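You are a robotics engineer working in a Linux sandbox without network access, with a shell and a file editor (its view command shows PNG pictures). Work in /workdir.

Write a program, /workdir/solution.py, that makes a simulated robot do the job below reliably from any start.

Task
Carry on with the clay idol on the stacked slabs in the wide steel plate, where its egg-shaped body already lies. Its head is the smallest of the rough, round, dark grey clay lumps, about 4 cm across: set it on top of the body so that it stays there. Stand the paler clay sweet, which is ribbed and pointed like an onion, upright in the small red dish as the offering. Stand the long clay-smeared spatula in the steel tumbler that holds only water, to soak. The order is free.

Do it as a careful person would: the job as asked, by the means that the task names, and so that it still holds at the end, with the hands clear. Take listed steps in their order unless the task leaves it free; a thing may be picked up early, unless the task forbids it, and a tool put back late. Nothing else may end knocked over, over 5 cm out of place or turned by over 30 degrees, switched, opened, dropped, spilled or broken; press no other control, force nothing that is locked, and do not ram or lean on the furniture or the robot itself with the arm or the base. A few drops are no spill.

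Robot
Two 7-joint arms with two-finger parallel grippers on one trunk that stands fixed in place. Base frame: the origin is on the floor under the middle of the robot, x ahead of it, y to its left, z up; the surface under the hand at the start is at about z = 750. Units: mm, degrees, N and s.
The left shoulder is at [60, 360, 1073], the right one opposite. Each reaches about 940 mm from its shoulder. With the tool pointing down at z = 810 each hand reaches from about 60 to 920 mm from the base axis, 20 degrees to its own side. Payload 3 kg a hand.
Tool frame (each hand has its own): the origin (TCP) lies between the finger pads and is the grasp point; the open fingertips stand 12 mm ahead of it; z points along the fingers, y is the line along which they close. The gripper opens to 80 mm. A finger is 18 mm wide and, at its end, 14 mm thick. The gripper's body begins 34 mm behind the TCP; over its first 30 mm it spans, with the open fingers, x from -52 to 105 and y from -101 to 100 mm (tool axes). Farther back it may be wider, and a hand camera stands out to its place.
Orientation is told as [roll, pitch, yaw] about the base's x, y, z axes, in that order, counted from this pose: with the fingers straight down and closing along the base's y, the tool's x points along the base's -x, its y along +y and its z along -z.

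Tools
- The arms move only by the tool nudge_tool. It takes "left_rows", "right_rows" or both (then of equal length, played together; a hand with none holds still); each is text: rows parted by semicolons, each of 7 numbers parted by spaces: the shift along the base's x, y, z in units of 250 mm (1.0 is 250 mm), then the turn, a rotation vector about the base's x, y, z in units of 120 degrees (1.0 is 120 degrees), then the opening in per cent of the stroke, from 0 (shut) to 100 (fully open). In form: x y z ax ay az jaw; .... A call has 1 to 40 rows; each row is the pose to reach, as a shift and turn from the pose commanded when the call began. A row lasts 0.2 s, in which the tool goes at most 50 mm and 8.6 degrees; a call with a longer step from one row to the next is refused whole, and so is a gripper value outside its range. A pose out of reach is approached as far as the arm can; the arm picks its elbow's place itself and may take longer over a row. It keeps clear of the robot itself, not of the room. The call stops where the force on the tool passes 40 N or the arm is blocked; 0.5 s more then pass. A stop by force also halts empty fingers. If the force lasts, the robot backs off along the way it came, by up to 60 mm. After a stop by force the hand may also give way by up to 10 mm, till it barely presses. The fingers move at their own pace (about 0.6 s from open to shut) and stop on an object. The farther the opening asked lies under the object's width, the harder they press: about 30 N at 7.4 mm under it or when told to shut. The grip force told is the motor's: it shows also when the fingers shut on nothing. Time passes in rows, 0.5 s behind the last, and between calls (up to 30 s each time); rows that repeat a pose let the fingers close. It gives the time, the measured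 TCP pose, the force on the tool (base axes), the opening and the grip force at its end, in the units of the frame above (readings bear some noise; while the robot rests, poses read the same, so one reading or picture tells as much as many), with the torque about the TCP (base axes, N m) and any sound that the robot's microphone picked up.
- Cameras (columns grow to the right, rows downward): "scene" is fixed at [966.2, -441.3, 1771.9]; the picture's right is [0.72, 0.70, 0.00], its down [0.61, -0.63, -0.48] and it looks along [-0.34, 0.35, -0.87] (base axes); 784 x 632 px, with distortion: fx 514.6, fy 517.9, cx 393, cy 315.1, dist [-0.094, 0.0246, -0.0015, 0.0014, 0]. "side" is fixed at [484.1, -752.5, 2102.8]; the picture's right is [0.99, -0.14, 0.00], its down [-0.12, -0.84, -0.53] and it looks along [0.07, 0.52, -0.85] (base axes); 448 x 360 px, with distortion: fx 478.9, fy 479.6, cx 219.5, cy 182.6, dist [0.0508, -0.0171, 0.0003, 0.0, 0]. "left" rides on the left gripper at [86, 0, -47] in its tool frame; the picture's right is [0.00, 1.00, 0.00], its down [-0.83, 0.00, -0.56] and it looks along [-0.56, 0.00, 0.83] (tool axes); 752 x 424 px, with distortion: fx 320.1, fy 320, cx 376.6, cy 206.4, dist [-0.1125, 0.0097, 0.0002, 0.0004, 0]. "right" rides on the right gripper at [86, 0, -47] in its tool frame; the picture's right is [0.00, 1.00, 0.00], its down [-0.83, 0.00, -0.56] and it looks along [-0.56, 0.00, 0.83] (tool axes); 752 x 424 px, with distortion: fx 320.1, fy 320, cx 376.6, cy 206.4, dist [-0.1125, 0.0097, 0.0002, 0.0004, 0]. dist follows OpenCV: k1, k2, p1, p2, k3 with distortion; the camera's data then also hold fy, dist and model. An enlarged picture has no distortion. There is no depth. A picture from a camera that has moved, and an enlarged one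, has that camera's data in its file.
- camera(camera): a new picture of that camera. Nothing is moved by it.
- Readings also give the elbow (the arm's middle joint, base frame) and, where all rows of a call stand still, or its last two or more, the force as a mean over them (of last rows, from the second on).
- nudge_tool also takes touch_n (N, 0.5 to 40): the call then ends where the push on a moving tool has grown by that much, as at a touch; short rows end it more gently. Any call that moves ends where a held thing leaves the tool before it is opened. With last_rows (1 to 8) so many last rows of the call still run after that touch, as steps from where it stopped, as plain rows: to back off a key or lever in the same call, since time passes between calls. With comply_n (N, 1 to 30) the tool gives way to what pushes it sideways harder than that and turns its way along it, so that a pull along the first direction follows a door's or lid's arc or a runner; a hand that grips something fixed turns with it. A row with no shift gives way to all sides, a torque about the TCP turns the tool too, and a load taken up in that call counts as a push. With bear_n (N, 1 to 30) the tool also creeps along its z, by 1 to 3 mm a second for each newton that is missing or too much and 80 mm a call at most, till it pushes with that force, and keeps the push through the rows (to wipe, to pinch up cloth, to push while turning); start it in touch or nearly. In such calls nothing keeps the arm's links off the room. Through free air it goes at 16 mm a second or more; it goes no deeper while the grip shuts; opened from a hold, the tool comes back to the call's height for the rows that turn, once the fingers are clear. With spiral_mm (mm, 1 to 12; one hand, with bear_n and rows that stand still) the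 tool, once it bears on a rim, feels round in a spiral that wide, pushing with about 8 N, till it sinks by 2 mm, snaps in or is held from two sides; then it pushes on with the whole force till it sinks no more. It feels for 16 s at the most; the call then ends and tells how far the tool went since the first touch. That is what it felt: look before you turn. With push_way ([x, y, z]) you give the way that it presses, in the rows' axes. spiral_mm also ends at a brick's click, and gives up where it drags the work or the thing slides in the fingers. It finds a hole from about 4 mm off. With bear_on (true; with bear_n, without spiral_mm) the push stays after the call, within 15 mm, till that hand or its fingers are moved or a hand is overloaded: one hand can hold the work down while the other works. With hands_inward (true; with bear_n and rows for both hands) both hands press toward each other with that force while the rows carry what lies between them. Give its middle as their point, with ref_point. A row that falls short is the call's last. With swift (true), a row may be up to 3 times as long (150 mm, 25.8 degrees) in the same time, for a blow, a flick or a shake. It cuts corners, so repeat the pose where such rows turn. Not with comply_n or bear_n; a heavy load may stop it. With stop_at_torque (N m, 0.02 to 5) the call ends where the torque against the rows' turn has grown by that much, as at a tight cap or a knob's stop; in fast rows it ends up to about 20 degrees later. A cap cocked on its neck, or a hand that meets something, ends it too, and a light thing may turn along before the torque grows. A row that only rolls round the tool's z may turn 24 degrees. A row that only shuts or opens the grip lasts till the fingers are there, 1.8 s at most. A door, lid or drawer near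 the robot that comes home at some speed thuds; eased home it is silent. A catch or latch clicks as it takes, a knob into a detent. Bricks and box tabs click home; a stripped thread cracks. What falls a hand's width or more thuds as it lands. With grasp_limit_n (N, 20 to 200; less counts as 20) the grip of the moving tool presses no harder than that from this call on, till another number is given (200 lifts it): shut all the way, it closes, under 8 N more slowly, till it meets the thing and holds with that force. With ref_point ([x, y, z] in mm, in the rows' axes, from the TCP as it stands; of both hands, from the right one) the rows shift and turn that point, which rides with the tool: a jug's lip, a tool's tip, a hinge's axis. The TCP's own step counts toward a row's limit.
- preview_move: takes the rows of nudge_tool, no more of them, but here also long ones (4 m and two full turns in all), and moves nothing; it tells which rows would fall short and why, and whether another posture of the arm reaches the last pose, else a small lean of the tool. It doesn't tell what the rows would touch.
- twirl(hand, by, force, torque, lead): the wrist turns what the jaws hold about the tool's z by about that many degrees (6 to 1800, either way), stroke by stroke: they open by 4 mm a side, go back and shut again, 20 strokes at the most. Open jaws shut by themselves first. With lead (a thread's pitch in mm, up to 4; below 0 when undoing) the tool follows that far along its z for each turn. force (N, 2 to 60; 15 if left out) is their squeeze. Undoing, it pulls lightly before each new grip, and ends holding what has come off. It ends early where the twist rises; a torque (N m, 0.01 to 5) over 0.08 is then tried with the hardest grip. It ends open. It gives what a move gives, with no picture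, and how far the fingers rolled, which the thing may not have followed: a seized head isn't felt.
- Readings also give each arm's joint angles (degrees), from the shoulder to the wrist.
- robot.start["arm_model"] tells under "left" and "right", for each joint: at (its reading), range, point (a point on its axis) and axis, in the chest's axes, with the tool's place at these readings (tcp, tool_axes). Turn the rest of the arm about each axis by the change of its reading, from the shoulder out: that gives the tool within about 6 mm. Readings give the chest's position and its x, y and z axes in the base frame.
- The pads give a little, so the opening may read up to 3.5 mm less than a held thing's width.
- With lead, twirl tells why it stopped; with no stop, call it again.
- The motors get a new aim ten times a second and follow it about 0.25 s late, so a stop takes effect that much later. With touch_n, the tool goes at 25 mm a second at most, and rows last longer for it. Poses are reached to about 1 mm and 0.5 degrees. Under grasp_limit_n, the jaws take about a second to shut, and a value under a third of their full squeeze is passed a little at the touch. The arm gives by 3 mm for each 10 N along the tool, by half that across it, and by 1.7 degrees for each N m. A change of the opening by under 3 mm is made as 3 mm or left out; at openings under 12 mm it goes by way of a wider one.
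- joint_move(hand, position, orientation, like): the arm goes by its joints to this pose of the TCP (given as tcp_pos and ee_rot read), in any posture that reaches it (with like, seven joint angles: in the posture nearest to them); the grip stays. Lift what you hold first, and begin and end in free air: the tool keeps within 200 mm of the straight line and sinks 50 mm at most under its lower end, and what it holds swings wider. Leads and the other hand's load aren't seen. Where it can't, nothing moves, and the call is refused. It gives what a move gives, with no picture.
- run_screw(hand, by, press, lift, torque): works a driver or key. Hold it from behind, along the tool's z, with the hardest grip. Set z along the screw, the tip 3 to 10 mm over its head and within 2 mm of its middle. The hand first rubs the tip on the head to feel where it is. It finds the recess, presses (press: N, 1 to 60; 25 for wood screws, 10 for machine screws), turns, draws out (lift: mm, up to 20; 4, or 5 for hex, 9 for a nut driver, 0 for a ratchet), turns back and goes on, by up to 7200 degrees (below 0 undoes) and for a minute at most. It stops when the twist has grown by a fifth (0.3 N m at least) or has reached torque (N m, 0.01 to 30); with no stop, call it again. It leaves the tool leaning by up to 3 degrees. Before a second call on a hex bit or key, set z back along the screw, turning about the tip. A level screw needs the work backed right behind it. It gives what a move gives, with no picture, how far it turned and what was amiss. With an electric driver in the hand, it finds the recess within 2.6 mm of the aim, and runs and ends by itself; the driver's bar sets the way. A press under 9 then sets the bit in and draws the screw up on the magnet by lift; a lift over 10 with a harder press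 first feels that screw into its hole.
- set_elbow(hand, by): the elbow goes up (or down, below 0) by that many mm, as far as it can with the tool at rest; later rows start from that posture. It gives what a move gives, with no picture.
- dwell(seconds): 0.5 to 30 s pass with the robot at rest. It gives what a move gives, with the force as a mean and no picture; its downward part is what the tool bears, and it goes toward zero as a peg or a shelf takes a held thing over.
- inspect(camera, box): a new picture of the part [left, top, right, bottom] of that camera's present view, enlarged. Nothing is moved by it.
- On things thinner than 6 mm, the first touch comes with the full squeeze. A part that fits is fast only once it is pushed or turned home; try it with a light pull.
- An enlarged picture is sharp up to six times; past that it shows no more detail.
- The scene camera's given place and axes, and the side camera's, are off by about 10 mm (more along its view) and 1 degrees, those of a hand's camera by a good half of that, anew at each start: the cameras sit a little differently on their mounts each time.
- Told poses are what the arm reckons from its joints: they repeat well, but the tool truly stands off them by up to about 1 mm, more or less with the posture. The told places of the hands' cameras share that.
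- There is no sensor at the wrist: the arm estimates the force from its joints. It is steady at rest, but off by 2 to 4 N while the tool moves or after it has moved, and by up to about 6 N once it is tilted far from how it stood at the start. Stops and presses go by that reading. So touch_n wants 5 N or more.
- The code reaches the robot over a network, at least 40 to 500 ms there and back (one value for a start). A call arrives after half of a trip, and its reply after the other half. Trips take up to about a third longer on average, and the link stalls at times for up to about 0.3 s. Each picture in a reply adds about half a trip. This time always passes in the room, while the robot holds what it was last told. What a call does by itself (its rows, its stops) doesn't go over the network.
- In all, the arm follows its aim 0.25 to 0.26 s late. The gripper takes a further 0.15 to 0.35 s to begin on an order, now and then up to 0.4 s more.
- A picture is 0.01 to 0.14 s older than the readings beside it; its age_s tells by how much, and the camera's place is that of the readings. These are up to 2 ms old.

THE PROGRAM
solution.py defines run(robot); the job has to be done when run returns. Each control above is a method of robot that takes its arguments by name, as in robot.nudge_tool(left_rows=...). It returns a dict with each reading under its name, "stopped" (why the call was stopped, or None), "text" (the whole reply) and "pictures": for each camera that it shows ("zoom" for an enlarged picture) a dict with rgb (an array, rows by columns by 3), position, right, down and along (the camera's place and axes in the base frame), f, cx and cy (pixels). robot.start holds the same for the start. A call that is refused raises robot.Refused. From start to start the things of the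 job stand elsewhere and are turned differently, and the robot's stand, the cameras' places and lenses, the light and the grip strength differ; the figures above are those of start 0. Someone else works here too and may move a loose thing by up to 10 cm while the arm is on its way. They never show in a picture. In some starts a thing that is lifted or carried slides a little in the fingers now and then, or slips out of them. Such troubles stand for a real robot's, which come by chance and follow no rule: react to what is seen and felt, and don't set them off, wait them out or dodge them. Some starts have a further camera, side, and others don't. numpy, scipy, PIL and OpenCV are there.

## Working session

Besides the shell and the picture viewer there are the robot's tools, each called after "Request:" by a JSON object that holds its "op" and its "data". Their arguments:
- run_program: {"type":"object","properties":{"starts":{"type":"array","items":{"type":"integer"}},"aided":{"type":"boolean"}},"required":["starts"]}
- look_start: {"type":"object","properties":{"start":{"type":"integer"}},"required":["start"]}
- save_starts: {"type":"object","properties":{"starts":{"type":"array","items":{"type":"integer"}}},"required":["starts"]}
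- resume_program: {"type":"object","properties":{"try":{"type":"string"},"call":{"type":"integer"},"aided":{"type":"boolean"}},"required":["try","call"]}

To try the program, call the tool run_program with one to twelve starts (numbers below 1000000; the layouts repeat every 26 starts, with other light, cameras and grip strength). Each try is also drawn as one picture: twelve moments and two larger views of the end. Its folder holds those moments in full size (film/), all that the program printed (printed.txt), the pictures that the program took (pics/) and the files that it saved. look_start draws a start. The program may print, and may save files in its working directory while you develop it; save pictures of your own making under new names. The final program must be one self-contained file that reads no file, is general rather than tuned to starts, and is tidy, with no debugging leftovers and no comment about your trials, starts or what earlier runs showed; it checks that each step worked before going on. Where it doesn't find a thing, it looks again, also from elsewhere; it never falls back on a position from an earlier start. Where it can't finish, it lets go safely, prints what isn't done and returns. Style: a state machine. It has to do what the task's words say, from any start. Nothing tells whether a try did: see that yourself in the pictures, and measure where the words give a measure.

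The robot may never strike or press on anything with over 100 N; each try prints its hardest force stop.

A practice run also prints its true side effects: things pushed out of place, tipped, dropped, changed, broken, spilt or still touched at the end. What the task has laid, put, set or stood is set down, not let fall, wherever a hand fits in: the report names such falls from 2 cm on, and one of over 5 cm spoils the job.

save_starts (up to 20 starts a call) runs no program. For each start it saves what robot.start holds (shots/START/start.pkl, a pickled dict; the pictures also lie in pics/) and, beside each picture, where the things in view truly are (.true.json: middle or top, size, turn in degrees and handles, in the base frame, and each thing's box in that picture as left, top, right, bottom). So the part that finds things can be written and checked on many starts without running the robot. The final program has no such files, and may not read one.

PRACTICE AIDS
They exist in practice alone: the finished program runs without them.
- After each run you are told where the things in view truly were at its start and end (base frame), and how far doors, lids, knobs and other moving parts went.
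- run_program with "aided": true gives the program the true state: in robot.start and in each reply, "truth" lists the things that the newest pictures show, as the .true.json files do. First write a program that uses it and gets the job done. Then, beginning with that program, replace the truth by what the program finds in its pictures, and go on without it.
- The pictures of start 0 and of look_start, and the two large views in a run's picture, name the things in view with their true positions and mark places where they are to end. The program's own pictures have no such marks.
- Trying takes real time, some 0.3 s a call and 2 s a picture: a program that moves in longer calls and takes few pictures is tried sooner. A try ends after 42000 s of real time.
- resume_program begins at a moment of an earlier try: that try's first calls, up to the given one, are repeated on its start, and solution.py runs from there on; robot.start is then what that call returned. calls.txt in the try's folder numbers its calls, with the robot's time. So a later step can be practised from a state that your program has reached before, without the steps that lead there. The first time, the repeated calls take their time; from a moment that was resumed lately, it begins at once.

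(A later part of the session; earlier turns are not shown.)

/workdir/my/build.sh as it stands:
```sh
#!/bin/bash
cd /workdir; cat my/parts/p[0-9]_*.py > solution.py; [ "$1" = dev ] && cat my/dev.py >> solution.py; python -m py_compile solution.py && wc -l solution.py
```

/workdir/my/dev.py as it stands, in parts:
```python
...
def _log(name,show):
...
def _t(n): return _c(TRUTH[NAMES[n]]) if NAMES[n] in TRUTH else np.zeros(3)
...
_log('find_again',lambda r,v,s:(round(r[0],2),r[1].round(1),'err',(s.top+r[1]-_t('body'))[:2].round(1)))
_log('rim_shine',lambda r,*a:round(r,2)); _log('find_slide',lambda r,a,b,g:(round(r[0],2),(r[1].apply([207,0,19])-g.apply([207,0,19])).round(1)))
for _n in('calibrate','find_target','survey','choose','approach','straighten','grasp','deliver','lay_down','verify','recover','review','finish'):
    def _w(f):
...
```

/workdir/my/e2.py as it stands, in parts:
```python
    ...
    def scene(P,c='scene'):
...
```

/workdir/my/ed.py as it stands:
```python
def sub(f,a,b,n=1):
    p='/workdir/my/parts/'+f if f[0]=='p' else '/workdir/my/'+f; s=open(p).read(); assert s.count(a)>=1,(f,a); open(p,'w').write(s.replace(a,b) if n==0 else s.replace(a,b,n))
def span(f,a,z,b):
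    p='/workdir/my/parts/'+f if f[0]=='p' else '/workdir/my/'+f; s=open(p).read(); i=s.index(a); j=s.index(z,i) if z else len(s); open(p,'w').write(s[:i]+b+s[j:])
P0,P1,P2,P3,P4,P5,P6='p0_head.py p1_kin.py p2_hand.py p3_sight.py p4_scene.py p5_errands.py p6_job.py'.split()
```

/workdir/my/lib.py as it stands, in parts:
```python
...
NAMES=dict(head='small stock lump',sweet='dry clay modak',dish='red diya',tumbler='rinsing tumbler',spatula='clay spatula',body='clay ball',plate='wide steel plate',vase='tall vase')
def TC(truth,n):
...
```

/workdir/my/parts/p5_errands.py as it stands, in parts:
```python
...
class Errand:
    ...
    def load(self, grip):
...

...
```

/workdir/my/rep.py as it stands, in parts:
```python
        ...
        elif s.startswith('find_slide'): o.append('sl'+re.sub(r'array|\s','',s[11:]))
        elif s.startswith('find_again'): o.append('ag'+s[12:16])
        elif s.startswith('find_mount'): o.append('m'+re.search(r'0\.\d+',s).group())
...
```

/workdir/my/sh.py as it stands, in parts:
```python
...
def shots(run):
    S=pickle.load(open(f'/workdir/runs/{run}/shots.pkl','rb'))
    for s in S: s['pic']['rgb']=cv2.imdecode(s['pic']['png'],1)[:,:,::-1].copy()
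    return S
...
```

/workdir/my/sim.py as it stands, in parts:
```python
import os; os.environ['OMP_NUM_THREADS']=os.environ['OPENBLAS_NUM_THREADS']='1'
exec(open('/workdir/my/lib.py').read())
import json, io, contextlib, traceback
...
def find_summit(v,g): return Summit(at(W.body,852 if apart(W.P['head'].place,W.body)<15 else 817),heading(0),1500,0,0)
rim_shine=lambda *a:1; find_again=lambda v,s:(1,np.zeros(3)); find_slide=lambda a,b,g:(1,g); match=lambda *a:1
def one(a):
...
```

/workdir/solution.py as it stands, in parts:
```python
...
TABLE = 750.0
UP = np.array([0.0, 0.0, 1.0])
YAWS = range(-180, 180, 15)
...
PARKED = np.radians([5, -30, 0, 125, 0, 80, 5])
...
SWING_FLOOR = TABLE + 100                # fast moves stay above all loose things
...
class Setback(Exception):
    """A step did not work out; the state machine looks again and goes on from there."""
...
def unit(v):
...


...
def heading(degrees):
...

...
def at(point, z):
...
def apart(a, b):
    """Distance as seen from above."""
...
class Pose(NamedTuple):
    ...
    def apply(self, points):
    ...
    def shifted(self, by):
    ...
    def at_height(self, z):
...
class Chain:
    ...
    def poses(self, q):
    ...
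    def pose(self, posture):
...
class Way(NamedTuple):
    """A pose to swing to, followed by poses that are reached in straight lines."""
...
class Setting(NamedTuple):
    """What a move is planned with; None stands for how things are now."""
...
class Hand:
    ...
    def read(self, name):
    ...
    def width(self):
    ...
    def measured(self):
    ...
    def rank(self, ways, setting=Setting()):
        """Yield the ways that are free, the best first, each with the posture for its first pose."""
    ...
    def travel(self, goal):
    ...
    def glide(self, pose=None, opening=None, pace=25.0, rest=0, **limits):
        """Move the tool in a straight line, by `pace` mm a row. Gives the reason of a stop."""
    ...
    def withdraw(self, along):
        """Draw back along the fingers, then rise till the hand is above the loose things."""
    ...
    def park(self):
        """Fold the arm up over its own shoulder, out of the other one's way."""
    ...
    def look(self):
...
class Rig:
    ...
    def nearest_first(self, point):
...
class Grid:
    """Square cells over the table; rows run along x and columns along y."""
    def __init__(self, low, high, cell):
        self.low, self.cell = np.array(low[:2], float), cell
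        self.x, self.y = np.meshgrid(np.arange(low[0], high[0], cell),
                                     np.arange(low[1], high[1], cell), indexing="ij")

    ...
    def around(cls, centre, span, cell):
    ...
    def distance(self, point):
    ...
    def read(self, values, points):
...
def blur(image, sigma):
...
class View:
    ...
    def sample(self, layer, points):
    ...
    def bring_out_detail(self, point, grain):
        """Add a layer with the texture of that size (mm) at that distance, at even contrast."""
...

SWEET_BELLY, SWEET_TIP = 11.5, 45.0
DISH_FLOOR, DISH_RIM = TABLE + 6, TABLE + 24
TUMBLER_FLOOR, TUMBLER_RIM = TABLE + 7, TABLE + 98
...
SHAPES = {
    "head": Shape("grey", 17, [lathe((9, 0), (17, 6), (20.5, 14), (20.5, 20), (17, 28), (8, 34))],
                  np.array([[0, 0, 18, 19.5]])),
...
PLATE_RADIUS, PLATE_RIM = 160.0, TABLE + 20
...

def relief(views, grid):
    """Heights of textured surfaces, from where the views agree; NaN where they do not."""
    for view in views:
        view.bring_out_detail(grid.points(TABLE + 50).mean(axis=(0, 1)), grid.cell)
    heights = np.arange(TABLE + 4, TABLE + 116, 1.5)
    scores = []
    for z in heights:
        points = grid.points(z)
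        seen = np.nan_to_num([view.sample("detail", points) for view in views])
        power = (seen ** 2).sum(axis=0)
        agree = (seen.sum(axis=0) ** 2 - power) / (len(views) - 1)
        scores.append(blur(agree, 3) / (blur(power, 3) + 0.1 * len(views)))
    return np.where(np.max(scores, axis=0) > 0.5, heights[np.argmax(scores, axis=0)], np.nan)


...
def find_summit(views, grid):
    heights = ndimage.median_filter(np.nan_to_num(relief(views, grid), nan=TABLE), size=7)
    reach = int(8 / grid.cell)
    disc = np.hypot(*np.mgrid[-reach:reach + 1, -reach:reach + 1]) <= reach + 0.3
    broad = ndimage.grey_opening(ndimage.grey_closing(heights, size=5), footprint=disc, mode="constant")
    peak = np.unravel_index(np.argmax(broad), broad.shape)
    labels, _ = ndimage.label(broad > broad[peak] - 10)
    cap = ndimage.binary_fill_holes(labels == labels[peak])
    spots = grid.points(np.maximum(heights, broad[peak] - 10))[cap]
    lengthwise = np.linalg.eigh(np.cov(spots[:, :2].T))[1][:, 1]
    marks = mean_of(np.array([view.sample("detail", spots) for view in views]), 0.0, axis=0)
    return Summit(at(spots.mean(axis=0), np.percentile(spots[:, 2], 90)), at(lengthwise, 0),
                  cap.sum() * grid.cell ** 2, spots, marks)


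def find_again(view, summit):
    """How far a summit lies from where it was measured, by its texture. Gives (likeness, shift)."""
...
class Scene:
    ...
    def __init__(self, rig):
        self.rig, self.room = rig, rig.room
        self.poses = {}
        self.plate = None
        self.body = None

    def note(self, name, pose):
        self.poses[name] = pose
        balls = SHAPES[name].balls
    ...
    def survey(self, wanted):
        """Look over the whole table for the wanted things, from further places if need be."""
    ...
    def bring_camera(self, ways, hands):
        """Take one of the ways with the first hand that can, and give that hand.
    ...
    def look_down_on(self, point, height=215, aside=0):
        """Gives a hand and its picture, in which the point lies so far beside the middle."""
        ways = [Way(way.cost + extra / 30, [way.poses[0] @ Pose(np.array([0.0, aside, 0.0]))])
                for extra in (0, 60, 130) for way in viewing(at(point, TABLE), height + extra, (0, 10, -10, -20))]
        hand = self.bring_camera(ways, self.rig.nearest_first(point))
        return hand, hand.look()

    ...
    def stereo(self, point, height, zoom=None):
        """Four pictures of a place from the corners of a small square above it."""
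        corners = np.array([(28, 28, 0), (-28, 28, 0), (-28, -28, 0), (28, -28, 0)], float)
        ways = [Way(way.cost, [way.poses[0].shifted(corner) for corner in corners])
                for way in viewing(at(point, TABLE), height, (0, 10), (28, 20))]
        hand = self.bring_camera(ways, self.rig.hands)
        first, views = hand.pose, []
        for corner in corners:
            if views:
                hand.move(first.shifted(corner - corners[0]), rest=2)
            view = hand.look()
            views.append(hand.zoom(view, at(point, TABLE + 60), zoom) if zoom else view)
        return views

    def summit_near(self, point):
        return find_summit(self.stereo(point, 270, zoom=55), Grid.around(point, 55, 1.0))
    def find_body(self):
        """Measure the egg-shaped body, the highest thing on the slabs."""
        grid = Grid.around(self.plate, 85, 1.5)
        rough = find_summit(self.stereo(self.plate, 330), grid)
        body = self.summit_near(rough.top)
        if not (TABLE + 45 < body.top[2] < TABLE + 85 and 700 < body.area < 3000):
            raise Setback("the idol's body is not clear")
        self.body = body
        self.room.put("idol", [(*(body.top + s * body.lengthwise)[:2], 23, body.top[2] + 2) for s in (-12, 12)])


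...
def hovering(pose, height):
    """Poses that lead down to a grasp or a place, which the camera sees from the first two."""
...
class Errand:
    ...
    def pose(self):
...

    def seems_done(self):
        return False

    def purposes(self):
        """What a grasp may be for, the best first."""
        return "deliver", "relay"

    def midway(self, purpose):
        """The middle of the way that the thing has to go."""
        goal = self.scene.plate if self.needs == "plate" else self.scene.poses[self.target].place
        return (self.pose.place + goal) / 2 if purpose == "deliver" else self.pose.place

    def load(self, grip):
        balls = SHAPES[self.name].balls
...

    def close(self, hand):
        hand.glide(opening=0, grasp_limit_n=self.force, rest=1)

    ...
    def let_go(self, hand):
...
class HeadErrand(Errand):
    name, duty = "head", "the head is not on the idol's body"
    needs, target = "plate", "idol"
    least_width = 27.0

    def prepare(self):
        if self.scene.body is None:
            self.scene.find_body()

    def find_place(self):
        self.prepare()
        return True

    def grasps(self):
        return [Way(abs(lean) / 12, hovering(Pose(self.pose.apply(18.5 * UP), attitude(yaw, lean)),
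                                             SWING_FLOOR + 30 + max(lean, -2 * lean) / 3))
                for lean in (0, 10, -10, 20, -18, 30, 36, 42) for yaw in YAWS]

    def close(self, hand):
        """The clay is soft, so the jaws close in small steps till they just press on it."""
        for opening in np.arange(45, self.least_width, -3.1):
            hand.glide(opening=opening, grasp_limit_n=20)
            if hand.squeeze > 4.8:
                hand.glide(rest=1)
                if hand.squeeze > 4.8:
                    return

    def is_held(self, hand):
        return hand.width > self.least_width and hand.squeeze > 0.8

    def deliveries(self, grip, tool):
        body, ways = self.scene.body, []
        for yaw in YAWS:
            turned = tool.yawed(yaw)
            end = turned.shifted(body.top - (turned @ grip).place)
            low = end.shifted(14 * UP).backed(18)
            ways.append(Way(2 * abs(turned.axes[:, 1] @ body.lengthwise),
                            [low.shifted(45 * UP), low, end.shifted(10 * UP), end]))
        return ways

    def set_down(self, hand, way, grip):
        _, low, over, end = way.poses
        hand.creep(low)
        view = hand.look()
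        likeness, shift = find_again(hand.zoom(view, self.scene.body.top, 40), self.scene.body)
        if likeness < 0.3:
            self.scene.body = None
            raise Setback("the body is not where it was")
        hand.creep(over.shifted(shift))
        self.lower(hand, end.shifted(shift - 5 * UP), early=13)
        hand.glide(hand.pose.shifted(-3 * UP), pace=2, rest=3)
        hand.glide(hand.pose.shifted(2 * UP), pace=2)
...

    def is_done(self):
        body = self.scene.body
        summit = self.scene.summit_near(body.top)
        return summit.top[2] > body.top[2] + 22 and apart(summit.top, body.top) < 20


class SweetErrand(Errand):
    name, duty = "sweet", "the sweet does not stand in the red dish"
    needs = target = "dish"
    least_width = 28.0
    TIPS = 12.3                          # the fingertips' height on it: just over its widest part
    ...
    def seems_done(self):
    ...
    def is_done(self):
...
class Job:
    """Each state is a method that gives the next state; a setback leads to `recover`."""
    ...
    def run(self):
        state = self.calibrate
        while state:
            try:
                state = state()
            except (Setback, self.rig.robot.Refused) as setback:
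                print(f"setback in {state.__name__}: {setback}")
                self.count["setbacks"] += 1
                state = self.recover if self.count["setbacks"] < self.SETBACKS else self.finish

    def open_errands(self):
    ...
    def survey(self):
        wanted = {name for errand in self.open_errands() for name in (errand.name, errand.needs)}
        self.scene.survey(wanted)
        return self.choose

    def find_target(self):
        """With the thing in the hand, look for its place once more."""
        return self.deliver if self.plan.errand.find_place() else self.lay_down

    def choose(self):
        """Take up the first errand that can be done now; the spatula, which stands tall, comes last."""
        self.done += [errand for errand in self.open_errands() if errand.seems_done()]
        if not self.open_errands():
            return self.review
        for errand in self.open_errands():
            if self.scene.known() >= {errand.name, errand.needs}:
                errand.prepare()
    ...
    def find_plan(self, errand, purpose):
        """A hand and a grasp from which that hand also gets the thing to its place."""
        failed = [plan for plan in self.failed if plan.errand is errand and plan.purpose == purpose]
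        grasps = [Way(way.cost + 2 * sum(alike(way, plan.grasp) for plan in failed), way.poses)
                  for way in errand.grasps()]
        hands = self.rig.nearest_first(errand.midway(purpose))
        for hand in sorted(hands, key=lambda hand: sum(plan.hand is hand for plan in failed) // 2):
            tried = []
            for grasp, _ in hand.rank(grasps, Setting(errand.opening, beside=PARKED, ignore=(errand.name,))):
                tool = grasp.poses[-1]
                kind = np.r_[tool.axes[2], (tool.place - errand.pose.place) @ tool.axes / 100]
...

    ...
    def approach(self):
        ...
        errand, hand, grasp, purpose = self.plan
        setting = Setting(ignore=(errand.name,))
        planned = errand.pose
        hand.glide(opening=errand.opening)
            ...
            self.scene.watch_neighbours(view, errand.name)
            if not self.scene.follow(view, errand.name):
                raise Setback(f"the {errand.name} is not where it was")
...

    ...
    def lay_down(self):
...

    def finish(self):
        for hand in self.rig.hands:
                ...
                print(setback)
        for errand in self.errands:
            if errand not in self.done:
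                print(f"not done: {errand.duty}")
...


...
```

View /workdir/my/a.png

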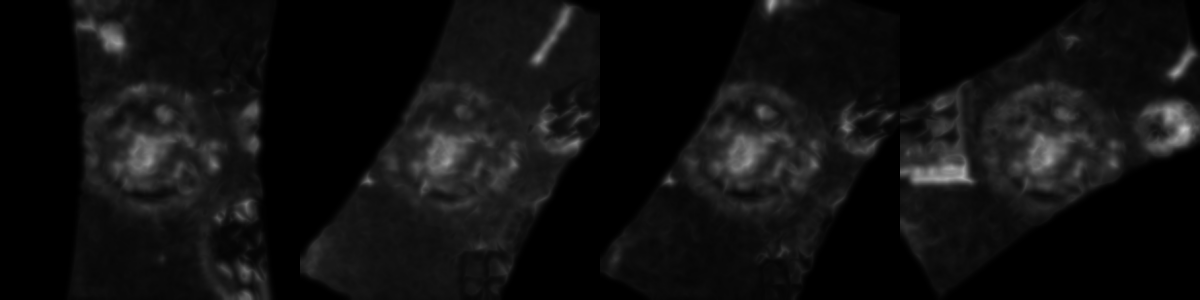

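```bash
cd /workdir; cat > /tmp/e.py <<'EOF'
import sys; sys.path.insert(0,'/workdir/my')
from ed import *
sub(P3,'''        self.low, self.cell = np.array(low[:2], float), cell
''','''        self.low, self.cell = np.array(low[:2], float), cell
        self.middle = np.add(low[:2], high[:2]) / 2
''')
span(P3,'def relief(','    scores = []','''def find_change(before, now, grid, allowed):
    """Where two pictures from one place differ most over a lump's width. Gives (difference, point)."""
    points = grid.points(TABLE + 35)
    change = np.nan_to_num(now.sample("shade", points) - before.sample("shade", points))
    change = np.minimum(np.abs(change - np.median(change)), 0.25)
    answer = blur(change * allowed, 10 / grid.cell)
    cell = np.unravel_index(np.argmax(answer), answer.shape)
    return float(answer[cell]), points[cell]


def relief(views, grid, highest=TABLE + 116):
    """Heights of textured surfaces, from where the views agree; NaN where they do not."""
    heights = np.arange(TABLE + 4, highest, 1.5)
    for view in views:
        view.bring_out_detail(at(grid.middle, highest - 66), grid.cell)
''')
sub(P3,'''nan=TABLE), size=7)
''','''nan=TABLE), size=7)
    heights[grid.distance(grid.middle) > grid.middle[0] - grid.low[0]] = TABLE
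''')
sub(P3,'SWEET_BELLY, SWEET_TIP = 11.5, 45.0','HEAD_TOP = 34.0\nSWEET_BELLY, SWEET_TIP = 11.5, 45.0')
sub(P3,'(17, 28), (8, 34))]','(17, 28), (8, HEAD_TOP))]')
# scene
sub(P4,'''        self.body = None

    def note''','''        self.body = None
        self.bare_plate = None           # a hand, its posture and its picture of the plate without the head

    def note''')
sub(P4,'"""Four pictures of a place from the corners of a small square above it."""','"""A hand and its four pictures of a place, from the corners of a small square above it."""')
sub(P4,'hand = self.bring_camera(ways, self.rig.hands)','hand = self.bring_camera(ways, self.rig.nearest_first(point))')
span(P4,'        return views\n\n    def summit_near','        self.body = body','''        return hand, views

    def summit_near(self, point, span=55):
        return find_summit(self.stereo(point, 270, zoom=55)[1], Grid.around(point, span, 1.0))

    def find_body(self):
        """Measure the egg-shaped body, the highest thing on the slabs."""
        hand, views = self.stereo(self.plate, 330)
        self.bare_plate = self.bare_plate or (hand, hand.posture, views[-1])
        body = self.summit_near(find_summit(views, Grid.around(self.plate, 85, 1.5)).top)
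        if not (TABLE + 45 < body.top[2] < TABLE + 85 and 700 < body.area < 3000):
            self.plate = None
            raise Setback("the idol's body is not clear")
''')
s=open('/workdir/my/parts/'+P4).read().rstrip('\n')+'''

    def find_in_plate(self):
        """The top of a lump that has come to lie in the plate since it was first seen, or None."""
        hand, posture, before = self.bare_plate
        hand.other.park()
        if not hand.travel(posture):
            raise Setback("no camera can be brought over the plate")
        grid = Grid.around(self.plate, PLATE_RADIUS, 1.5)
        allowed = (grid.distance(self.plate) < PLATE_RADIUS) & (grid.distance(self.body.top) > 25)
        difference, point = find_change(before, hand.look(), grid, allowed)
        if difference < 0.08:
            return None
        lump = self.summit_near(point, span=26)
        return lump if lump.top[2] > TABLE + 25 and 300 < lump.area < 1600 else None


'''
open('/workdir/my/parts/'+P4,'w').write(s)
# errands
sub(P5,'''    def seems_done(self):
        return False
''','''    def seems_done(self):
        return False

    def seek(self):
        """Look for the thing, which has left the fingers, where the survey cannot see it."""

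    def follow(self, view):
        return self.scene.follow(view, self.name)

    def around_it(self):
        """What the hand may come close to when it takes the thing."""
        return Setting(self.opening, ignore=(self.name,))
''')
span(P5,'''    least_width = 27.0

    def prepare''','    def close(self, hand):\n        """The clay','''    least_width = 27.0
    lump = None                          # its top as measured after it has fallen into the plate

    def prepare(self):
        if self.scene.body is None:
            self.scene.find_body()

    def find_place(self):
        self.prepare()
        return True

    def in_plate(self):
        return apart(self.pose.place, self.scene.plate) < PLATE_RADIUS

    def seek(self):
        self.lump = self.scene.find_in_plate()
        if self.lump is not None:
            self.scene.note("head", Pose(self.lump.top - HEAD_TOP * UP))

    def follow(self, view):
        if not self.in_plate():
            return super().follow(view)
        likeness, shift = find_again(view, self.lump)
        self.scene.note("head", Pose(self.lump.top + shift - HEAD_TOP * UP))
        return likeness > 0.3

    def around_it(self):
        return super().around_it()._replace(target=("plate",) if self.in_plate() else ())

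    def grasps(self):
        """From any side; in the plate so that both fingers come down beside the slabs and the body."""
        inward = unit(at(self.scene.body.top - self.pose.place, 0)) * self.in_plate()
        middle, ways = self.pose.apply((21 if self.in_plate() else 18.5) * UP), []
        for lean in (0, 10, -10, 20, -18, 30, 36, 42):
            skew = max(lean, -2 * lean)
            for axes in (attitude(yaw, lean) for yaw in YAWS):
                ways.append(Way(skew / 12 + 8 * abs(axes[:, 1] @ inward),
                                hovering(Pose(middle, axes), SWING_FLOOR + 30 + skew / 3)))
        return ways

''')
sub(P5,'''    def is_done(self):
        body = self.scene.body
''','''    def is_done(self):
        self.prepare()
        body = self.scene.body
''')
span(P5,'''    def is_done(self):
        """Its handle''',None,'''    def is_done(self):
        """Its handle has to show well above the tumbler's rim."""
        tumbler = self.scene.poses["tumbler"].place
        grid = Grid.around(tumbler, 85, 1.5)
        heights = relief(self.scene.stereo(tumbler, 400)[1], grid, TUMBLER_RIM + 115)
        handle = ndimage.binary_opening(np.nan_to_num(heights) > TUMBLER_RIM + 40, iterations=3)
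        return handle.sum() * grid.cell ** 2 > 150


''')
# job
sub(P6,'''                state = self.recover if self.count["setbacks"] < self.SETBACKS else self.finish
''','''                if self.count["setbacks"] < self.SETBACKS:
                    state = self.recover
                else:
                    state = self.give_up if self.count["setbacks"] == self.SETBACKS else self.finish
''')
sub(P6,'''        self.scene.survey(wanted)
        return self.choose
''','''        self.scene.survey(wanted)
        return self.seek

    def seek(self):
        """A thing that has left the fingers and is not on the table may lie at or near its place."""
        known = self.scene.known()
        for errand in self.open_errands():
            if self.count[errand.name] and errand.name not in known and errand.needs in known:
                if errand.is_done():
                    self.done.append(errand)
                else:
                    errand.seek()
        return self.choose
''')
sub(P6,'hand.rank(grasps, Setting(errand.opening, beside=PARKED, ignore=(errand.name,)))','hand.rank(grasps, errand.around_it()._replace(beside=PARKED))')
sub(P6,'''        setting = Setting(ignore=(errand.name,))
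        planned''','''        setting = errand.around_it()
        planned''')
sub(P6,'if not self.scene.follow(view, errand.name):','if not errand.follow(view):')
span(P6,'    def finish(self):','        for errand in self.errands:\n            if errand not in self.done:','''    def give_up(self):
        """Lay what is still held on a free spot."""
        if self.plan and len(self.plan.hand.load):
            self.plan.hand.pose = self.plan.hand.measured()
            self.plan.hand.withdraw(0)
            self.lay_down()
        return self.finish

    def finish(self):
        """Leave the hands empty and clear, and tell what is not done."""
        for hand in self.rig.hands:
            try:
                hand.pose = hand.measured()
                if len(hand.load):
                    hand.glide(hand.pose.at_height(TABLE + 14), pace=5, touch_n=5)
                    self.plan.errand.let_go(hand)
                hand.withdraw(0)
                hand.park()
            except (Setback, self.rig.robot.Refused) as setback:
                print(f"setback in finish: {setback}")
''')
sub('dev.py',"'calibrate','find_target',","'calibrate','seek','give_up','find_target',")
sub('dev.py',"_log('rim_shine'","_log('find_change',lambda r,*a:(round(r[0],3),(r[1]-_t('head'))[:2].round())); _log('relief',lambda r,v,g,*h:h and (ndimage.binary_opening(np.nan_to_num(r)>TUMBLER_RIM+40,iterations=3).sum()*2.25))\n_log('rim_shine'")
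sub('rep.py',"        elif s.startswith('find_again')","        elif s.startswith('find_change'): o.append('ch'+re.sub(r'array|\\s','',s[12:]))\n        elif s.startswith('relief') and '()' not in s: o.append('H'+s[7:])\n        elif s.startswith('find_again')")
EOF
python /tmp/e.py; sed -n 80,200p my/sim.py; sed -i 's/^rim_shine=lambda/relief=lambda v,g,h:np.full(g.x.shape,950.); rim_shine=lambda/' my/sim.py; cat > my/drop.py <<'EOF'

# ---- deliberate drop of the head (development only)
_sd=HeadErrand.set_down; _D=[]
def _drop(self,hand,way,grip):
    if _D: return _sd(self,hand,way,grip)
    _D.append(1); rng=np.random.default_rng(int(hand.rig.robot.start['left_tcp_pos'][0]*10)); by=heading(rng.uniform(0,360))*rng.uniform(20,90)
    print('DROP',by.round()); hand.glide(hand.pose.shifted(by-20*UP)); hand.glide(opening=60,rest=3); raise Setback('dropped on purpose')
HeadErrand.set_down=_drop
_ji=Job.__init__
def _init(self,r): _ji(self,r); self.errands=self.errands[1:2]
Job.__init__=_init
EOF
my/build.sh dev; cat my/drop.py >> solution.py; timeout 500 python my/sim.py "[0,2,8,16]" "[0]"
```

```text
        J=Job(R); ap=J.approach
        def approach(): p=J.plan; plans.append('%s:%s%s%d'%(p.errand.name[:2],p.hand.side[0],'' if p.purpose=='deliver' else '*',round(tilt(-p.grasp.poses[-1].axes[:,2])))); return ap()
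        J.approach=approach
        try: J.run()
        except Exception: print('not done ERR',' '.join(traceback.format_exc().split()[-22:]))
    o=buf.getvalue().strip(); cnt=Counter(o.split('\n')) if o else {}
    return '%d/%d%s'%(n,seed,note),' '.join(plans),R.n,round(time.process_time()-t0),list(R.high.values()),list(R.carry.values()),[f'{v}x {k[11:] if k.startswith("setback") else k}' for k,v in cnt.items()],P0
if __name__=='__main__':
    jobs=[(n,s) for s in eval(sys.argv[2]) for n in eval(sys.argv[1])]; verbose=len(sys.argv)>3
    with Pool(2) as p:
        res=[]
        for r in p.imap(one,jobs):
            res.append(r)
            if verbose or r[6]: print(*r[:7],r[7] if any('not done' in x for x in r[6]) else '',flush=True)
    print('n',len(res),'with setbacks',sum(bool(r[6]) for r in res),'not done',sum(any('not done' in x for x in r[6]) for r in res),'relays',sum('*' in r[1] for r in res),'cpu',np.mean([r[3] for r in res]).round(),max(r[3] for r in res))
2078 solution.py
n 4 with setbacks 0 not done 0 relays 3 cpu 24.0 28
```

Request:
{"op": "run_program", "data": {"starts": [0,1,5,9,10,12], "aided": true}}

```text
start 0: the program ran to its end; ended at 620 s after 510 calls; force stops 0; side effects: none; picture: runs/015_start0/film.png
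truly, at the start (base frame, mm): small stock lump middle [445.0, -70.0, 766.0]; clay ball middle [730.0, 6.0, 797.0]; dry clay modak middle [360.0, 118.0, 772.0], turned 121.0 degrees; red diya top [379.0, -317.0, 756.0], turned 121.0 degrees; clay spatula middle [410.0, 381.0, 765.0], turned 133.0 degrees; rinsing tumbler middle [468.0, -138.0, 799.0], turned -2.0 degrees; yellow flower bunch middle [809.0, 421.0, 1105.0], turned -90.0 degrees; small steel bowl middle [668.0, 298.0, 768.0], turned -90.0 degrees; string lights lead middle [428.0, 535.0, 1170.0]; tall vase middle [809.0, 438.0, 963.0], turned -90.0 degrees; newspaper sheet middle [675.0, -345.0, 750.0], its own corners [[532.0, -192.0, 750.0], [549.0, -512.0, 751.0], [818.0, -498.0, 750.0], [801.0, -178.0, 751.0]], 100% lying open; red lamp dish middle [379.0, -317.0, 762.0], turned 121.0 degrees; socket switch middle [350.0, 533.0, 1022.0], turned to 8.0 degrees (shut -8.0, open 8.0); small clay slab middle [730.0, 6.0, 774.0]; large clay slab middle [732.0, 24.0, 761.0]; wide steel plate middle [721.0, 26.0, 759.0], turned -90.0 degrees
truly, at the end (base frame, mm): small stock lump middle [729.0, 15.0, 834.0]; clay ball middle [730.0, 7.0, 796.0]; dry clay modak middle [360.0, 118.0, 772.0], turned 121.0 degrees; red diya top [379.0, -317.0, 756.0], turned 121.0 degrees; clay spatula middle [410.0, 381.0, 765.0], turned 133.0 degrees; rinsing tumbler middle [467.0, -143.0, 799.0], turned -4.0 degrees; string lights lead middle [428.0, 535.0, 1170.0]; string lights plug middle [350.0, 535.0, 1110.0], turned 0.0 degrees; socket switch middle [350.0, 533.0, 1022.0], turned to 8.0 degrees (shut -8.0, open 8.0); yellow flower bunch middle [809.0, 421.0, 1105.0], turned -90.0 degrees
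truly, parts that move: socket switch turns from -8 (shut) to 8 (open) degrees: 8 at the start, 8 to 8 on the way, 8 at the end; wheel head turns from 0 (shut) to 360 (open) degrees: 0 at the start, 0 to 0 on the way, 0 at the end
setback in approach: stopped in row 6 (right hand): the force on the tool changed by as much as was asked; the
setback in approach: stopped in row 7 (right hand): the force on the tool changed by as much as was asked; the
setback in approach: stopped in row 4 (left hand): the force on the tool changed by as much as was asked; the 
setback in approach: stopped in row 3 (left hand): the force on the tool changed by as much as was asked; the 
setback in deliver: dropped on purpose
setback in verify: the head is not on the idol's body
setback in verify: the head is not on the idol's body

start 1: the program ran to its end; ended at 193 s after 128 calls; force stops 0; side effects: none; picture: runs/015_start1/film.png
truly, at the start (base frame, mm): small stock lump middle [445.0, -20.0, 766.0]; clay ball middle [730.0, 56.0, 797.0]; dry clay modak middle [350.0, -45.0, 772.0], turned -12.0 degrees; red diya top [487.0, -474.0, 756.0], turned -2.0 degrees; clay spatula middle [349.0, 208.0, 765.0], turned -95.0 degrees; rinsing tumbler middle [408.0, -139.0, 799.0], turned -105.0 degrees; small steel bowl middle [668.0, 348.0, 768.0], turned -90.0 degrees; small clay slab middle [730.0, 56.0, 774.0]; large clay slab middle [732.0, 74.0, 761.0]; yellow flower bunch middle [809.0, 471.0, 1105.0], turned -90.0 degrees; wide steel plate middle [721.0, 75.0, 759.0], turned -90.0 degrees; red lamp dish middle [487.0, -474.0, 762.0], turned -2.0 degrees; tall vase middle [809.0, 488.0, 963.0], turned -90.0 degrees; newspaper sheet middle [675.0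, -295.0, 750.0], its own corners [[532.0, -142.0, 750.0], [548.0, -462.0, 751.0], [818.0, -448.0, 750.0], [801.0, -128.0, 751.0]], 100% lying open; clay scrap middle [868.0, 309.0, 757.0]; wheel head middle [680.0, -575.0, 815.0], turned to 0.0 degrees (shut 0.0, open 360.0)
truly, at the end (base frame, mm): small stock lump middle [731.0, 61.0, 832.0]; clay ball middle [730.0, 56.0, 796.0]; dry clay modak middle [350.0, -45.0, 772.0], turned -12.0 degrees; red diya top [487.0, -474.0, 756.0], turned -2.0 degrees; clay spatula middle [349.0, 208.0, 765.0], turned -95.0 degrees; rinsing tumbler middle [408.0, -139.0, 799.0], turned -105.0 degrees; string lights lead middle [428.0, 585.0, 1170.0]; string lights plug middle [350.0, 585.0, 1110.0], turned 0.0 degrees; socket switch middle [350.0, 583.0, 1022.0], turned to 8.0 degrees (shut -8.0, open 8.0); yellow flower bunch middle [809.0, 471.0, 1105.0], turned -90.0 degrees
truly, parts that move: wheel head turns from 0 (shut) to 360 (open) degrees: 0 at the start, 0 to 0 on the way, 0 at the end; socket switch turns from -8 (shut) to 8 (open) degrees: 8 at the start, 8 to 8 on the way, 8 at the end
setback in deliver: dropped on purpose

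start 5: the program ran to its end; ended at 338 s after 251 calls; force stops 0; side effects: none; picture: runs/015_start5/film.png
truly, at the start (base frame, mm): small stock lump middle [445.0, -20.0, 766.0]; clay ball middle [730.0, 56.0, 797.0]; dry clay modak middle [360.0, 130.0, 772.0], turned -6.0 degrees; red diya top [470.0, -356.0, 756.0], turned -119.0 degrees; clay spatula middle [484.0, 283.0, 765.0], turned -90.0 degrees; rinsing tumbler middle [388.0, -95.0, 799.0], turned -110.0 degrees; yellow flower bunch middle [809.0, 471.0, 1105.0], turned -90.0 degrees; tall vase middle [809.0, 488.0, 963.0], turned -90.0 degrees; small steel bowl middle [668.0, 348.0, 768.0], turned -90.0 degrees; string lights lead middle [428.0, 585.0, 1170.0]; string lights plug middle [350.0, 585.0, 1110.0], turned 0.0 degrees; socket switch middle [350.0, 583.0, 1022.0], turned to 8.0 degrees (shut -8.0, open 8.0); newspaper sheet middle [675.0, -295.0, 750.0], its own corners [[532.0, -142.0, 750.0], [548.0, -462.0, 751.0], [818.0, -448.0, 750.0], [801.0, -128.0, 751.0]], 100% lying open; clay scrap middle [868.0, 309.0, 757.0]; red lamp dish middle [470.0, -356.0, 762.0], turned -119.0 degrees; large clay slab middle [732.0, 74.0, 761.0]
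truly, at the end (base frame, mm): small stock lump middle [732.0, 57.0, 832.0]; clay ball middle [730.0, 57.0, 796.0]; dry clay modak middle [360.0, 130.0, 772.0], turned -6.0 degrees; red diya top [470.0, -356.0, 756.0], turned -119.0 degrees; clay spatula middle [484.0, 283.0, 765.0], turned -90.0 degrees; rinsing tumbler middle [388.0, -95.0, 799.0], turned -110.0 degrees; string lights lead middle [428.0, 585.0, 1170.0]; string lights plug middle [350.0, 585.0, 1110.0], turned 0.0 degrees; socket switch middle [350.0, 583.0, 1022.0], turned to 8.0 degrees (shut -8.0, open 8.0); yellow flower bunch middle [809.0, 471.0, 1105.0], turned -90.0 degrees
truly, parts that move: socket switch turns from -8 (shut) to 8 (open) degrees: 8 at the start, 8 to 8 on the way, 8 at the end; wheel head turns from 0 (shut) to 360 (open) degrees: 0 at the start, 0 to 0 on the way, 0 at the end; press lid turns from 0 (shut) to 105 (open) degrees: -0 at the start, -0 to -0 on the way, -0 at the end
setback in approach: the head is not where it was
setback in approach: stopped in row 15 (left hand): the force on the tool changed by as much as was asked; the
setback in deliver: dropped on purpose

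start 9: the program ran to its end; ended at 333 s after 220 calls; force stops 0; side effects: none; picture: runs/015_start9/film.png
truly, at the start (base frame, mm): small stock lump middle [395.0, -20.0, 766.0]; clay ball middle [680.0, 56.0, 797.0]; dry clay modak middle [344.0, 276.0, 772.0], turned 13.0 degrees; red diya top [331.0, -155.0, 756.0], turned 35.0 degrees; clay spatula middle [397.0, 477.0, 765.0], turned 97.0 degrees; rinsing tumbler middle [304.0, -22.0, 799.0], turned -53.0 degrees; yellow flower bunch middle [759.0, 471.0, 1105.0], turned -90.0 degrees; string lights lead middle [378.0, 585.0, 1170.0]; string lights plug middle [300.0, 585.0, 1110.0], turned 0.0 degrees; tall vase middle [759.0, 488.0, 963.0], turned -90.0 degrees; socket switch middle [300.0, 583.0, 1022.0], turned to 8.0 degrees (shut -8.0, open 8.0); small steel bowl middle [618.0, 348.0, 768.0], turned -90.0 degrees
truly, at the end (base frame, mm): small stock lump middle [676.0, 69.0, 832.0]; clay ball middle [680.0, 56.0, 796.0]; dry clay modak middle [344.0, 276.0, 772.0], turned 13.0 degrees; red diya top [331.0, -155.0, 756.0], turned 35.0 degrees; clay spatula middle [397.0, 477.0, 765.0], turned 97.0 degrees; rinsing tumbler middle [304.0, -22.0, 799.0], turned -53.0 degrees; string lights lead middle [378.0, 585.0, 1170.0]; string lights plug middle [300.0, 585.0, 1110.0], turned 0.0 degrees; yellow flower bunch middle [759.0, 471.0, 1105.0], turned -90.0 degrees; socket switch middle [300.0, 583.0, 1022.0], turned to 8.0 degrees (shut -8.0, open 8.0)
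truly, parts that move: socket switch turns from -8 (shut) to 8 (open) degrees: 8 at the start, 8 to 8 on the way, 8 at the end; wheel head turns from 0 (shut) to 360 (open) degrees: 0 at the start, 0 to 0 on the way, 0 at the end; press lid turns from 0 (shut) to 105 (open) degrees: -0 at the start, -0 to -0 on the way, -0 at the end
setback in approach: the head is not where it was
setback in deliver: dropped on purpose

start 10: the program ran to its end; ended at 456 s after 302 calls; force stops 0; side effects: none; picture: runs/015_start10/film.png
truly, at the start (base frame, mm): small stock lump middle [445.0, 30.0, 766.0]; clay ball middle [730.0, 106.0, 797.0]; dry clay modak middle [288.0, 193.0, 772.0], turned -47.0 degrees; red diya top [422.0, -448.0, 756.0], turned -60.0 degrees; clay spatula middle [444.0, 421.0, 765.0], turned -18.0 degrees; rinsing tumbler middle [366.0, -70.0, 799.0], turned -161.0 degrees; string lights lead middle [428.0, 635.0, 1170.0]; string lights plug middle [350.0, 635.0, 1110.0], turned 0.0 degrees; small steel bowl middle [668.0, 398.0, 768.0], turned -90.0 degrees; socket switch middle [350.0, 633.0, 1022.0], turned to 8.0 degrees (shut -8.0, open 8.0); newspaper sheet middle [675.0, -245.0, 750.0], its own corners [[532.0, -92.0, 750.0], [548.0, -412.0, 751.0], [818.0, -398.0, 750.0], [801.0, -78.0, 751.0]], 100% lying open; small clay slab middle [730.0, 106.0, 774.0]; wide steel plate middle [721.0, 125.0, 759.0], turned -90.0 degrees; large clay slab middle [732.0, 124.0, 761.0]
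truly, at the end (base frame, mm): small stock lump middle [1006.0, 144.0, 767.0]; clay ball middle [730.0, 107.0, 796.0]; dry clay modak middle [288.0, 193.0, 772.0], turned -47.0 degrees; red diya top [422.0, -448.0, 756.0], turned -60.0 degrees; clay spatula middle [444.0, 421.0, 765.0], turned -18.0 degrees; rinsing tumbler middle [366.0, -70.0, 799.0], turned -161.0 degrees; string lights lead middle [428.0, 635.0, 1170.0]; string lights plug middle [350.0, 635.0, 1110.0], turned 0.0 degrees; socket switch middle [350.0, 633.0, 1022.0], turned to 8.0 degrees (shut -8.0, open 8.0); yellow flower bunch middle [809.0, 521.0, 1105.0], turned -90.0 degrees
truly, parts that move: socket switch turns from -8 (shut) to 8 (open) degrees: 8 at the start, 8 to 8 on the way, 8 at the end; wheel head turns from 0 (shut) to 360 (open) degrees: 0 at the start, 0 to 0 on the way, 0 at the end; press lid turns from 0 (shut) to 105 (open) degrees: -0 at the start, -0 to -0 on the way, -0 at the end
setback in approach: stopped in row 5 (left hand): the force on the tool changed by as much as was asked; the 
setback in approach: stopped in row 15 (left hand): the force on the tool changed by as much as was asked; the
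setback in deliver: dropped on purpose
not done: the head is not on the idol's body

start 12: the program ran to its end; ended at 698 s after 371 calls; force stops 0; side effects: none; picture: runs/015_start12/film.png
truly, at the start (base frame, mm): small stock lump middle [445.0, -70.0, 766.0]; clay ball middle [730.0, 6.0, 797.0]; dry clay modak middle [284.0, -116.0, 772.0], turned 19.0 degrees; red diya top [466.0, -318.0, 756.0], turned 56.0 degrees; clay spatula middle [469.0, 200.0, 765.0], turned -110.0 degrees; rinsing tumbler middle [382.0, 21.0, 799.0], turned 2.0 degrees; string lights lead middle [428.0, 535.0, 1170.0]; yellow flower bunch middle [809.0, 421.0, 1105.0], turned -90.0 degrees; string lights plug middle [350.0, 535.0, 1110.0], turned 0.0 degrees; socket switch middle [350.0, 533.0, 1022.0], turned to 8.0 degrees (shut -8.0, open 8.0); small steel bowl middle [668.0, 298.0, 768.0], turned -90.0 degrees; tall vase middle [809.0, 438.0, 963.0], turned -90.0 degrees; red lamp dish middle [466.0, -318.0, 762.0], turned 56.0 degrees; newspaper sheet middle [675.0, -345.0, 750.0], its own corners [[532.0, -192.0, 750.0], [548.0, -512.0, 751.0], [818.0, -498.0, 750.0], [801.0, -178.0, 751.0]], 100% lying open
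truly, at the end (base frame, mm): small stock lump middle [729.0, -2.0, 833.0]; clay ball middle [730.0, 6.0, 796.0]; dry clay modak middle [284.0, -116.0, 772.0], turned 19.0 degrees; red diya top [466.0, -318.0, 756.0], turned 56.0 degrees; clay spatula middle [469.0, 200.0, 765.0], turned -110.0 degrees; rinsing tumbler middle [382.0, 21.0, 799.0], turned 2.0 degrees; string lights lead middle [428.0, 535.0, 1170.0]; string lights plug middle [350.0, 535.0, 1110.0], turned 0.0 degrees; socket switch middle [350.0, 533.0, 1022.0], turned to 8.0 degrees (shut -8.0, open 8.0); yellow flower bunch middle [809.0, 421.0, 1105.0], turned -90.0 degrees
truly, parts that move: socket switch turns from -8 (shut) to 8 (open) degrees: 8 at the start, 8 to 8 on the way, 8 at the end; left table drawer slides from 0 (shut) to 320 (open) mm: 0 at the start, 0 to 0 on the way, 0 at the end; wheel head turns from 0 (shut) to 360 (open) degrees: 0 at the start, 0 to 0 on the way, 0 at the end; press lid turns from 0 (shut) to 105 (open) degrees: -0 at the start, -0 to -0 on the way, -0 at the end
setback in approach: stopped in row 15 (right hand): the force on the tool changed by as much as was asked; th
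setback in approach: stopped in row 15 (right hand): the force on the tool changed by as much as was asked; th
setback in approach: stopped in row 5 (left hand): the force on the tool changed by as much as was asked; the 
setback in deliver: dropped on purpose
setback in verify: the head is not on the idol's body
```

```bash
cd /workdir; python my/rep.py 015; for s in 0 1 5 9 10 12; do echo == $s; grep -E "DROP|T small stock|find_change|setback|NOTE head" runs/015_start$s/log.txt | sed -n '/DROP/,$p' | cut -c1-110 | sed 's/stopped in row.*//' | uniq | head -14; done
```

```text
0 m0.45 m0.41 | he:r !approach: the force on the tool changed by! | he:r !approach: the force on the tool changed by! | he:l !approach: the force on the tool changed by! | he:l !approach: the force on the tool changed by! | he:r !deliver: dropped on purpose! ch(0.195,([10.,-19.])) | he:l ag0.62 ag0.63 ag0.67 !verify: the head is not on the idol's body! ch(0.162,([24.,-10.])) | he:l ag0.31 ag0.41 ag0.4, !verify: the head is not on the idol's body! ch(0.233,([-4.,-2.])) | he:l ag0.77 ag0.5, ag0.84
1 m0.45 m0.41 | he:l !deliver: dropped on purpose! | he:l ag0.77
5 m0.46 m0.37 | he:l !approach: the head is not where it was! | he:l !approach: the force on the tool changed by! | he:r !deliver: dropped on purpose! ch(0.186,([-1.,-4.])) | he:r ag0.61 ag0.61 ag0.59
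9 m0.44 m0.42 | he:l !approach: the head is not where it was! | he:l !deliver: dropped on purpose! ch(0.222,([1.,19.])) | he:r ag0.75 ag0.64 ag0.78
10 m0.44 m0.37 | he:l !approach: the force on the tool changed by! | he:l !approach: the force on the tool changed by! | he:r !deliver: dropped on purpose! ch(0.068,([-276.,106.])) ch(0.079,([-360.,98.])) ch(0.087,([-359.,99.])) not done: the head is not
12 m0.42 m0.43 | he:r !approach: the force on the tool changed by! | he:r !approach: the force on the tool changed by! | he:l !approach: the force on the tool changed by! | he:l !deliver: dropped on purpose! ch(0.208,([-2.,24.])) | he:l ag0.62 ag0.48 ag0.72 !verify: the head is not on the idol's body! ch(0.208,([12.,-13.])) | he:l ag0.82 ag0.7, ag0.79
== 0
DROP [-8. 36.  0.]
setback in deliver: dropped on purpose
    find_change (0.195, array([ 10., -19.]))
   NOTE head [691. 141. 759.] err (array([ 2.1, -4.1]), 0, None)
   NOTE head [693. 140. 759.] err (array([ 3.7, -5. ]), 0, None)
   NOTE head [693. 139. 759.] err (array([ 3.5, -6. ]), 0, None)
      T small stock lump [724.  12. 834.] -> [722.  18. 833.] None None
   NOTE head [731.   7. 816.] err (array([  9.3, -11. ]), 0, None)
      T small stock lump [722.  18. 833.] -> [641.  87. 774.] None None
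      T small stock lump [641.  87. 774.] -> [641.  94. 773.] None None
setback in verify: the head is not on the idol's body
    find_change (0.162, array([ 24., -10.]))
   NOTE head [650.  86. 759.] err (array([ 8.9, -7.9]), 0, None)
   NOTE head [651.  86. 759.] err (array([ 9.9, -7.6]), 0, None)
== 1
DROP [-36.  51.   0.]
setback in deliver: dropped on purpose
   NOTE head [595. 307. 750.] err (array([ 0. , -1.4]), 0, None)
   NOTE head [732.  56. 817.] err (array([ 0.6, -4.9]), 0, None)
== 5
DROP [-31. -14.   0.]
setback in deliver: dropped on purpose
    find_change (0.186, array([-1., -4.]))
   NOTE head [629. -10. 758.] err (array([-0.1, -0.7]), 0, None)
   NOTE head [628.  -9. 758.] err (array([-0.8,  0.3]), 0, None)
   NOTE head [628.  -8. 758.] err (array([-0.7,  1.1]), 0, None)
   NOTE head [733.  57. 816.] err (array([ 1.4, -0.4]), 0, None)
== 9
DROP [-43. -57.   0.]
setback in deliver: dropped on purpose
    find_change (0.222, array([ 1., 19.]))
   NOTE head [636.   4. 771.] err (array([-0.6,  6. ]), 0, None)
   NOTE head [636.   5. 771.] err (array([-0.9,  6.9]), 0, None)
   NOTE head [636.   4. 771.] err (array([-0.7,  5.7]), 0, None)
      T small stock lump [677.  58. 833.] -> [679.  65. 833.] None None
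   NOTE head [680.  57. 817.] err (array([ 1.2, -7.5]), 0, None)
      T small stock lump [679.  65. 833.] -> [676.  69. 832.] None None
== 10
DROP [44. -7.  0.]
setback in deliver: dropped on purpose
    find_change (0.068, array([-276.,  106.]))
    find_change (0.079, array([-360.,   98.]))
    find_change (0.087, array([-359.,   99.]))
== 12
DROP [58. 31.  0.]
setback in deliver: dropped on purpose
    find_change (0.208, array([-2., 24.]))
   NOTE head [785.  48. 766.] err (array([-4.1, 10.3]), 0, None)
   NOTE head [786.  48. 766.] err (array([-2.9, 10.2]), 0, None)
   NOTE head [787.  49. 766.] err (array([-2.1, 10.9]), 0, None)
      T small stock lump [791.  39. 784.] -> [785.  43. 785.] None None
      T small stock lump [724.  10. 832.] -> [723.  16. 831.] None None
   NOTE head [732.   8. 816.] err (array([ 8.5, -7.9]), 0, None)
      T small stock lump [723.  16. 831.] -> [713.  93. 786.] None None
setback in verify: the head is not on the idol's body
    find_change (0.208, array([ 12., -13.]))
   NOTE head [718.  93. 772.] err (array([4.7, 0.5]), 0, None)
   NOTE head [719.  93. 772.] err (array([5.6, 0.4]), 0, None)
```

```bash
cd /workdir; cat > /tmp/v.py <<'EOF'
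exec(open('/workdir/my/lib.py').read())
import re
for d in sorted(glob.glob('/workdir/runs/01[1-5]_start*')):
    try: S=pickle.load(open(d+'/shots.pkl','rb'))
    except: continue
    T=S[-1]['truth']; h,b=TC(T,'head'),TC(T,'body')
    if h is None or h[2]<825: continue
    L=open(d+'/log.txt').read(); sm=re.findall(r'find_summit \(array\(\[(.*?)\]\), (?:np.float64\()?([\d.]+)\)?, (-?\d+)',L); ag=re.findall(r"find_again \((.*)",L)
    print(d[-11:],'final',(h-b).round(),'summit',sm[1] if len(sm)>1 else '',re.sub(r'array|np.float64| ','',ag[-1]) if ag else '')
print(T[NAMES['body']],T[NAMES['head']])
EOF
python /tmp/v.py
```

```text
/011_start0 final [ 1.  1. 36.] summit ('-8.000e-01, -1.000e-01,  8.125e+02', '2439.0', '162') 0.81,([1.7,0.9,0.]),'err',([0.8,0.8]))
/011_start3 final [ 8. -3. 36.] summit (' 1.100e+00, -3.000e-01,  8.125e+02', '2342.0', '163') 0.77,([0.3,0.8,0.]),'err',([1.5,0.6]))
/011_start5 final [ 4.  2. 36.] summit ('  1.2,   0.9, 812.5', '2353.0', '159') 0.62,([1.5,-0.8,0.]),'err',([2.7,0.1]))
/011_start6 final [ 4.  1. 37.] summit ('  2.9,   2.4, 814. ', '1900.0', '161') 0.72,([-1.5,-1.8,0.]),'err',([1.4,0.6]))
/011_start7 final [-296. -477.  310.] summit ('7.00e-01, 1.40e+00, 8.14e+02', '2311.0', '167') 0.71,([-0.1,-0.2,0.]),'err',([0.7,1.2]))
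/011_start8 final [ 0.  4. 36.] summit (' -1.2,   1.5, 812.5', '2374.0', '160') 0.81,([0.8,0.9,0.]),'err',([-0.5,2.3]))
014_start16 final [-1.  3. 36.] summit ('  1.8,   3.9, 817. ', '2263.0', '160') 0.7,([-1.1,-2.1,0.]),'err',([0.7,1.8]))
/014_start2 final [ 0. -1. 36.] summit ('  0.9,   2.3, 815.5', '2462.0', '163') 0.69,([-0.9,-2.1,0.]),'err',([-0.,0.2]))
014_start21 final [-1.  5. 36.] summit ('-1.20e+00, -2.00e-01,  8.17e+02', '2381.0', '166') 0.83,([-0.8,-0.1,0.]),'err',([-2.1,-0.3]))
/014_start3 final [ 3. -2. 36.] summit ('2.20e+00, 4.00e-01, 8.17e+02', '2330.0', '158') 0.72,([-0.3,-0.1,0.]),'err',([1.9,0.2]))
/014_start4 final [ 0.  3. 36.] summit ('  1.3,   1.7, 815.5', '2380.0', '162') 0.75,([0.4,-2.2,0.]),'err',([1.7,-0.5]))
/014_start6 final [-2.  3. 36.] summit ('  1.2,   0.9, 815.5', '2305.0', '163') 0.76,([0.3,-1.3,0.]),'err',([1.5,-0.3]))
/014_start7 final [ 0.  3. 36.] summit ('2.000e-01, 3.000e+00, 8.155e+02', '2364.0', '162') 0.74,([0.7,-1.7,0.]),'err',([0.9,1.3]))
/014_start8 final [ 6.  7. 36.] summit ('  0.9,   2.7, 815.5', '2265.0', '158') 0.54,([2.9,-2.,0.]),'err',([3.9,0.7]))
/015_start0 final [-1.  8. 38.] summit ('-2.000e-01,  1.500e+00,  8.155e+02', '2434.0', '162') 0.84,([0.1,-0.6,0.]),'err',([-0.1,-0.1]))
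/015_start1 final [ 1.  5. 36.] summit ('1.40e+00, 7.00e-01, 8.17e+02', '2422.0', '159') 0.77,([0.2,-0.5,0.]),'err',([1.6,0.1]))
015_start12 final [-1. -8. 37.] summit ('5.000e-01, 2.500e+00, 8.155e+02', '2322.0', '162') 0.79,([0.4,-0.2,0.]),'err',([0.9,2.3]))
/015_start5 final [ 2.  0. 36.] summit ('  1. ,   1.6, 815.5', '2475.0', '162') 0.59,([2.4,-1.,0.]),'err',([3.4,-0.4]))
/015_start9 final [-4. 13. 36.] summit ('1.00e+00, 3.00e-01, 8.17e+02', '2387.0', '164') 0.78,([-0.8,1.2,0.]),'err',([0.2,1.5]))
{'name': 'clay ball', 'centre': [680.0, 56.0, 796.0], 'corners': [[716.0, 60.0, 794.0], [650.0, 78.0, 793.0], [647.0, 44.0, 799.0], [710.0, 35.0, 794.0]], 'top_z': 817.0} {'name': 'small stock lump', 'centre': [676.0, 69.0, 832.0], 'corners': [[694.0, 79.0, 839.0], [673.0, 91.0, 832.0], [660.0, 57.0, 829.0], [688.0, 52.0, 833.0]], 'top_z': 853.0}
```

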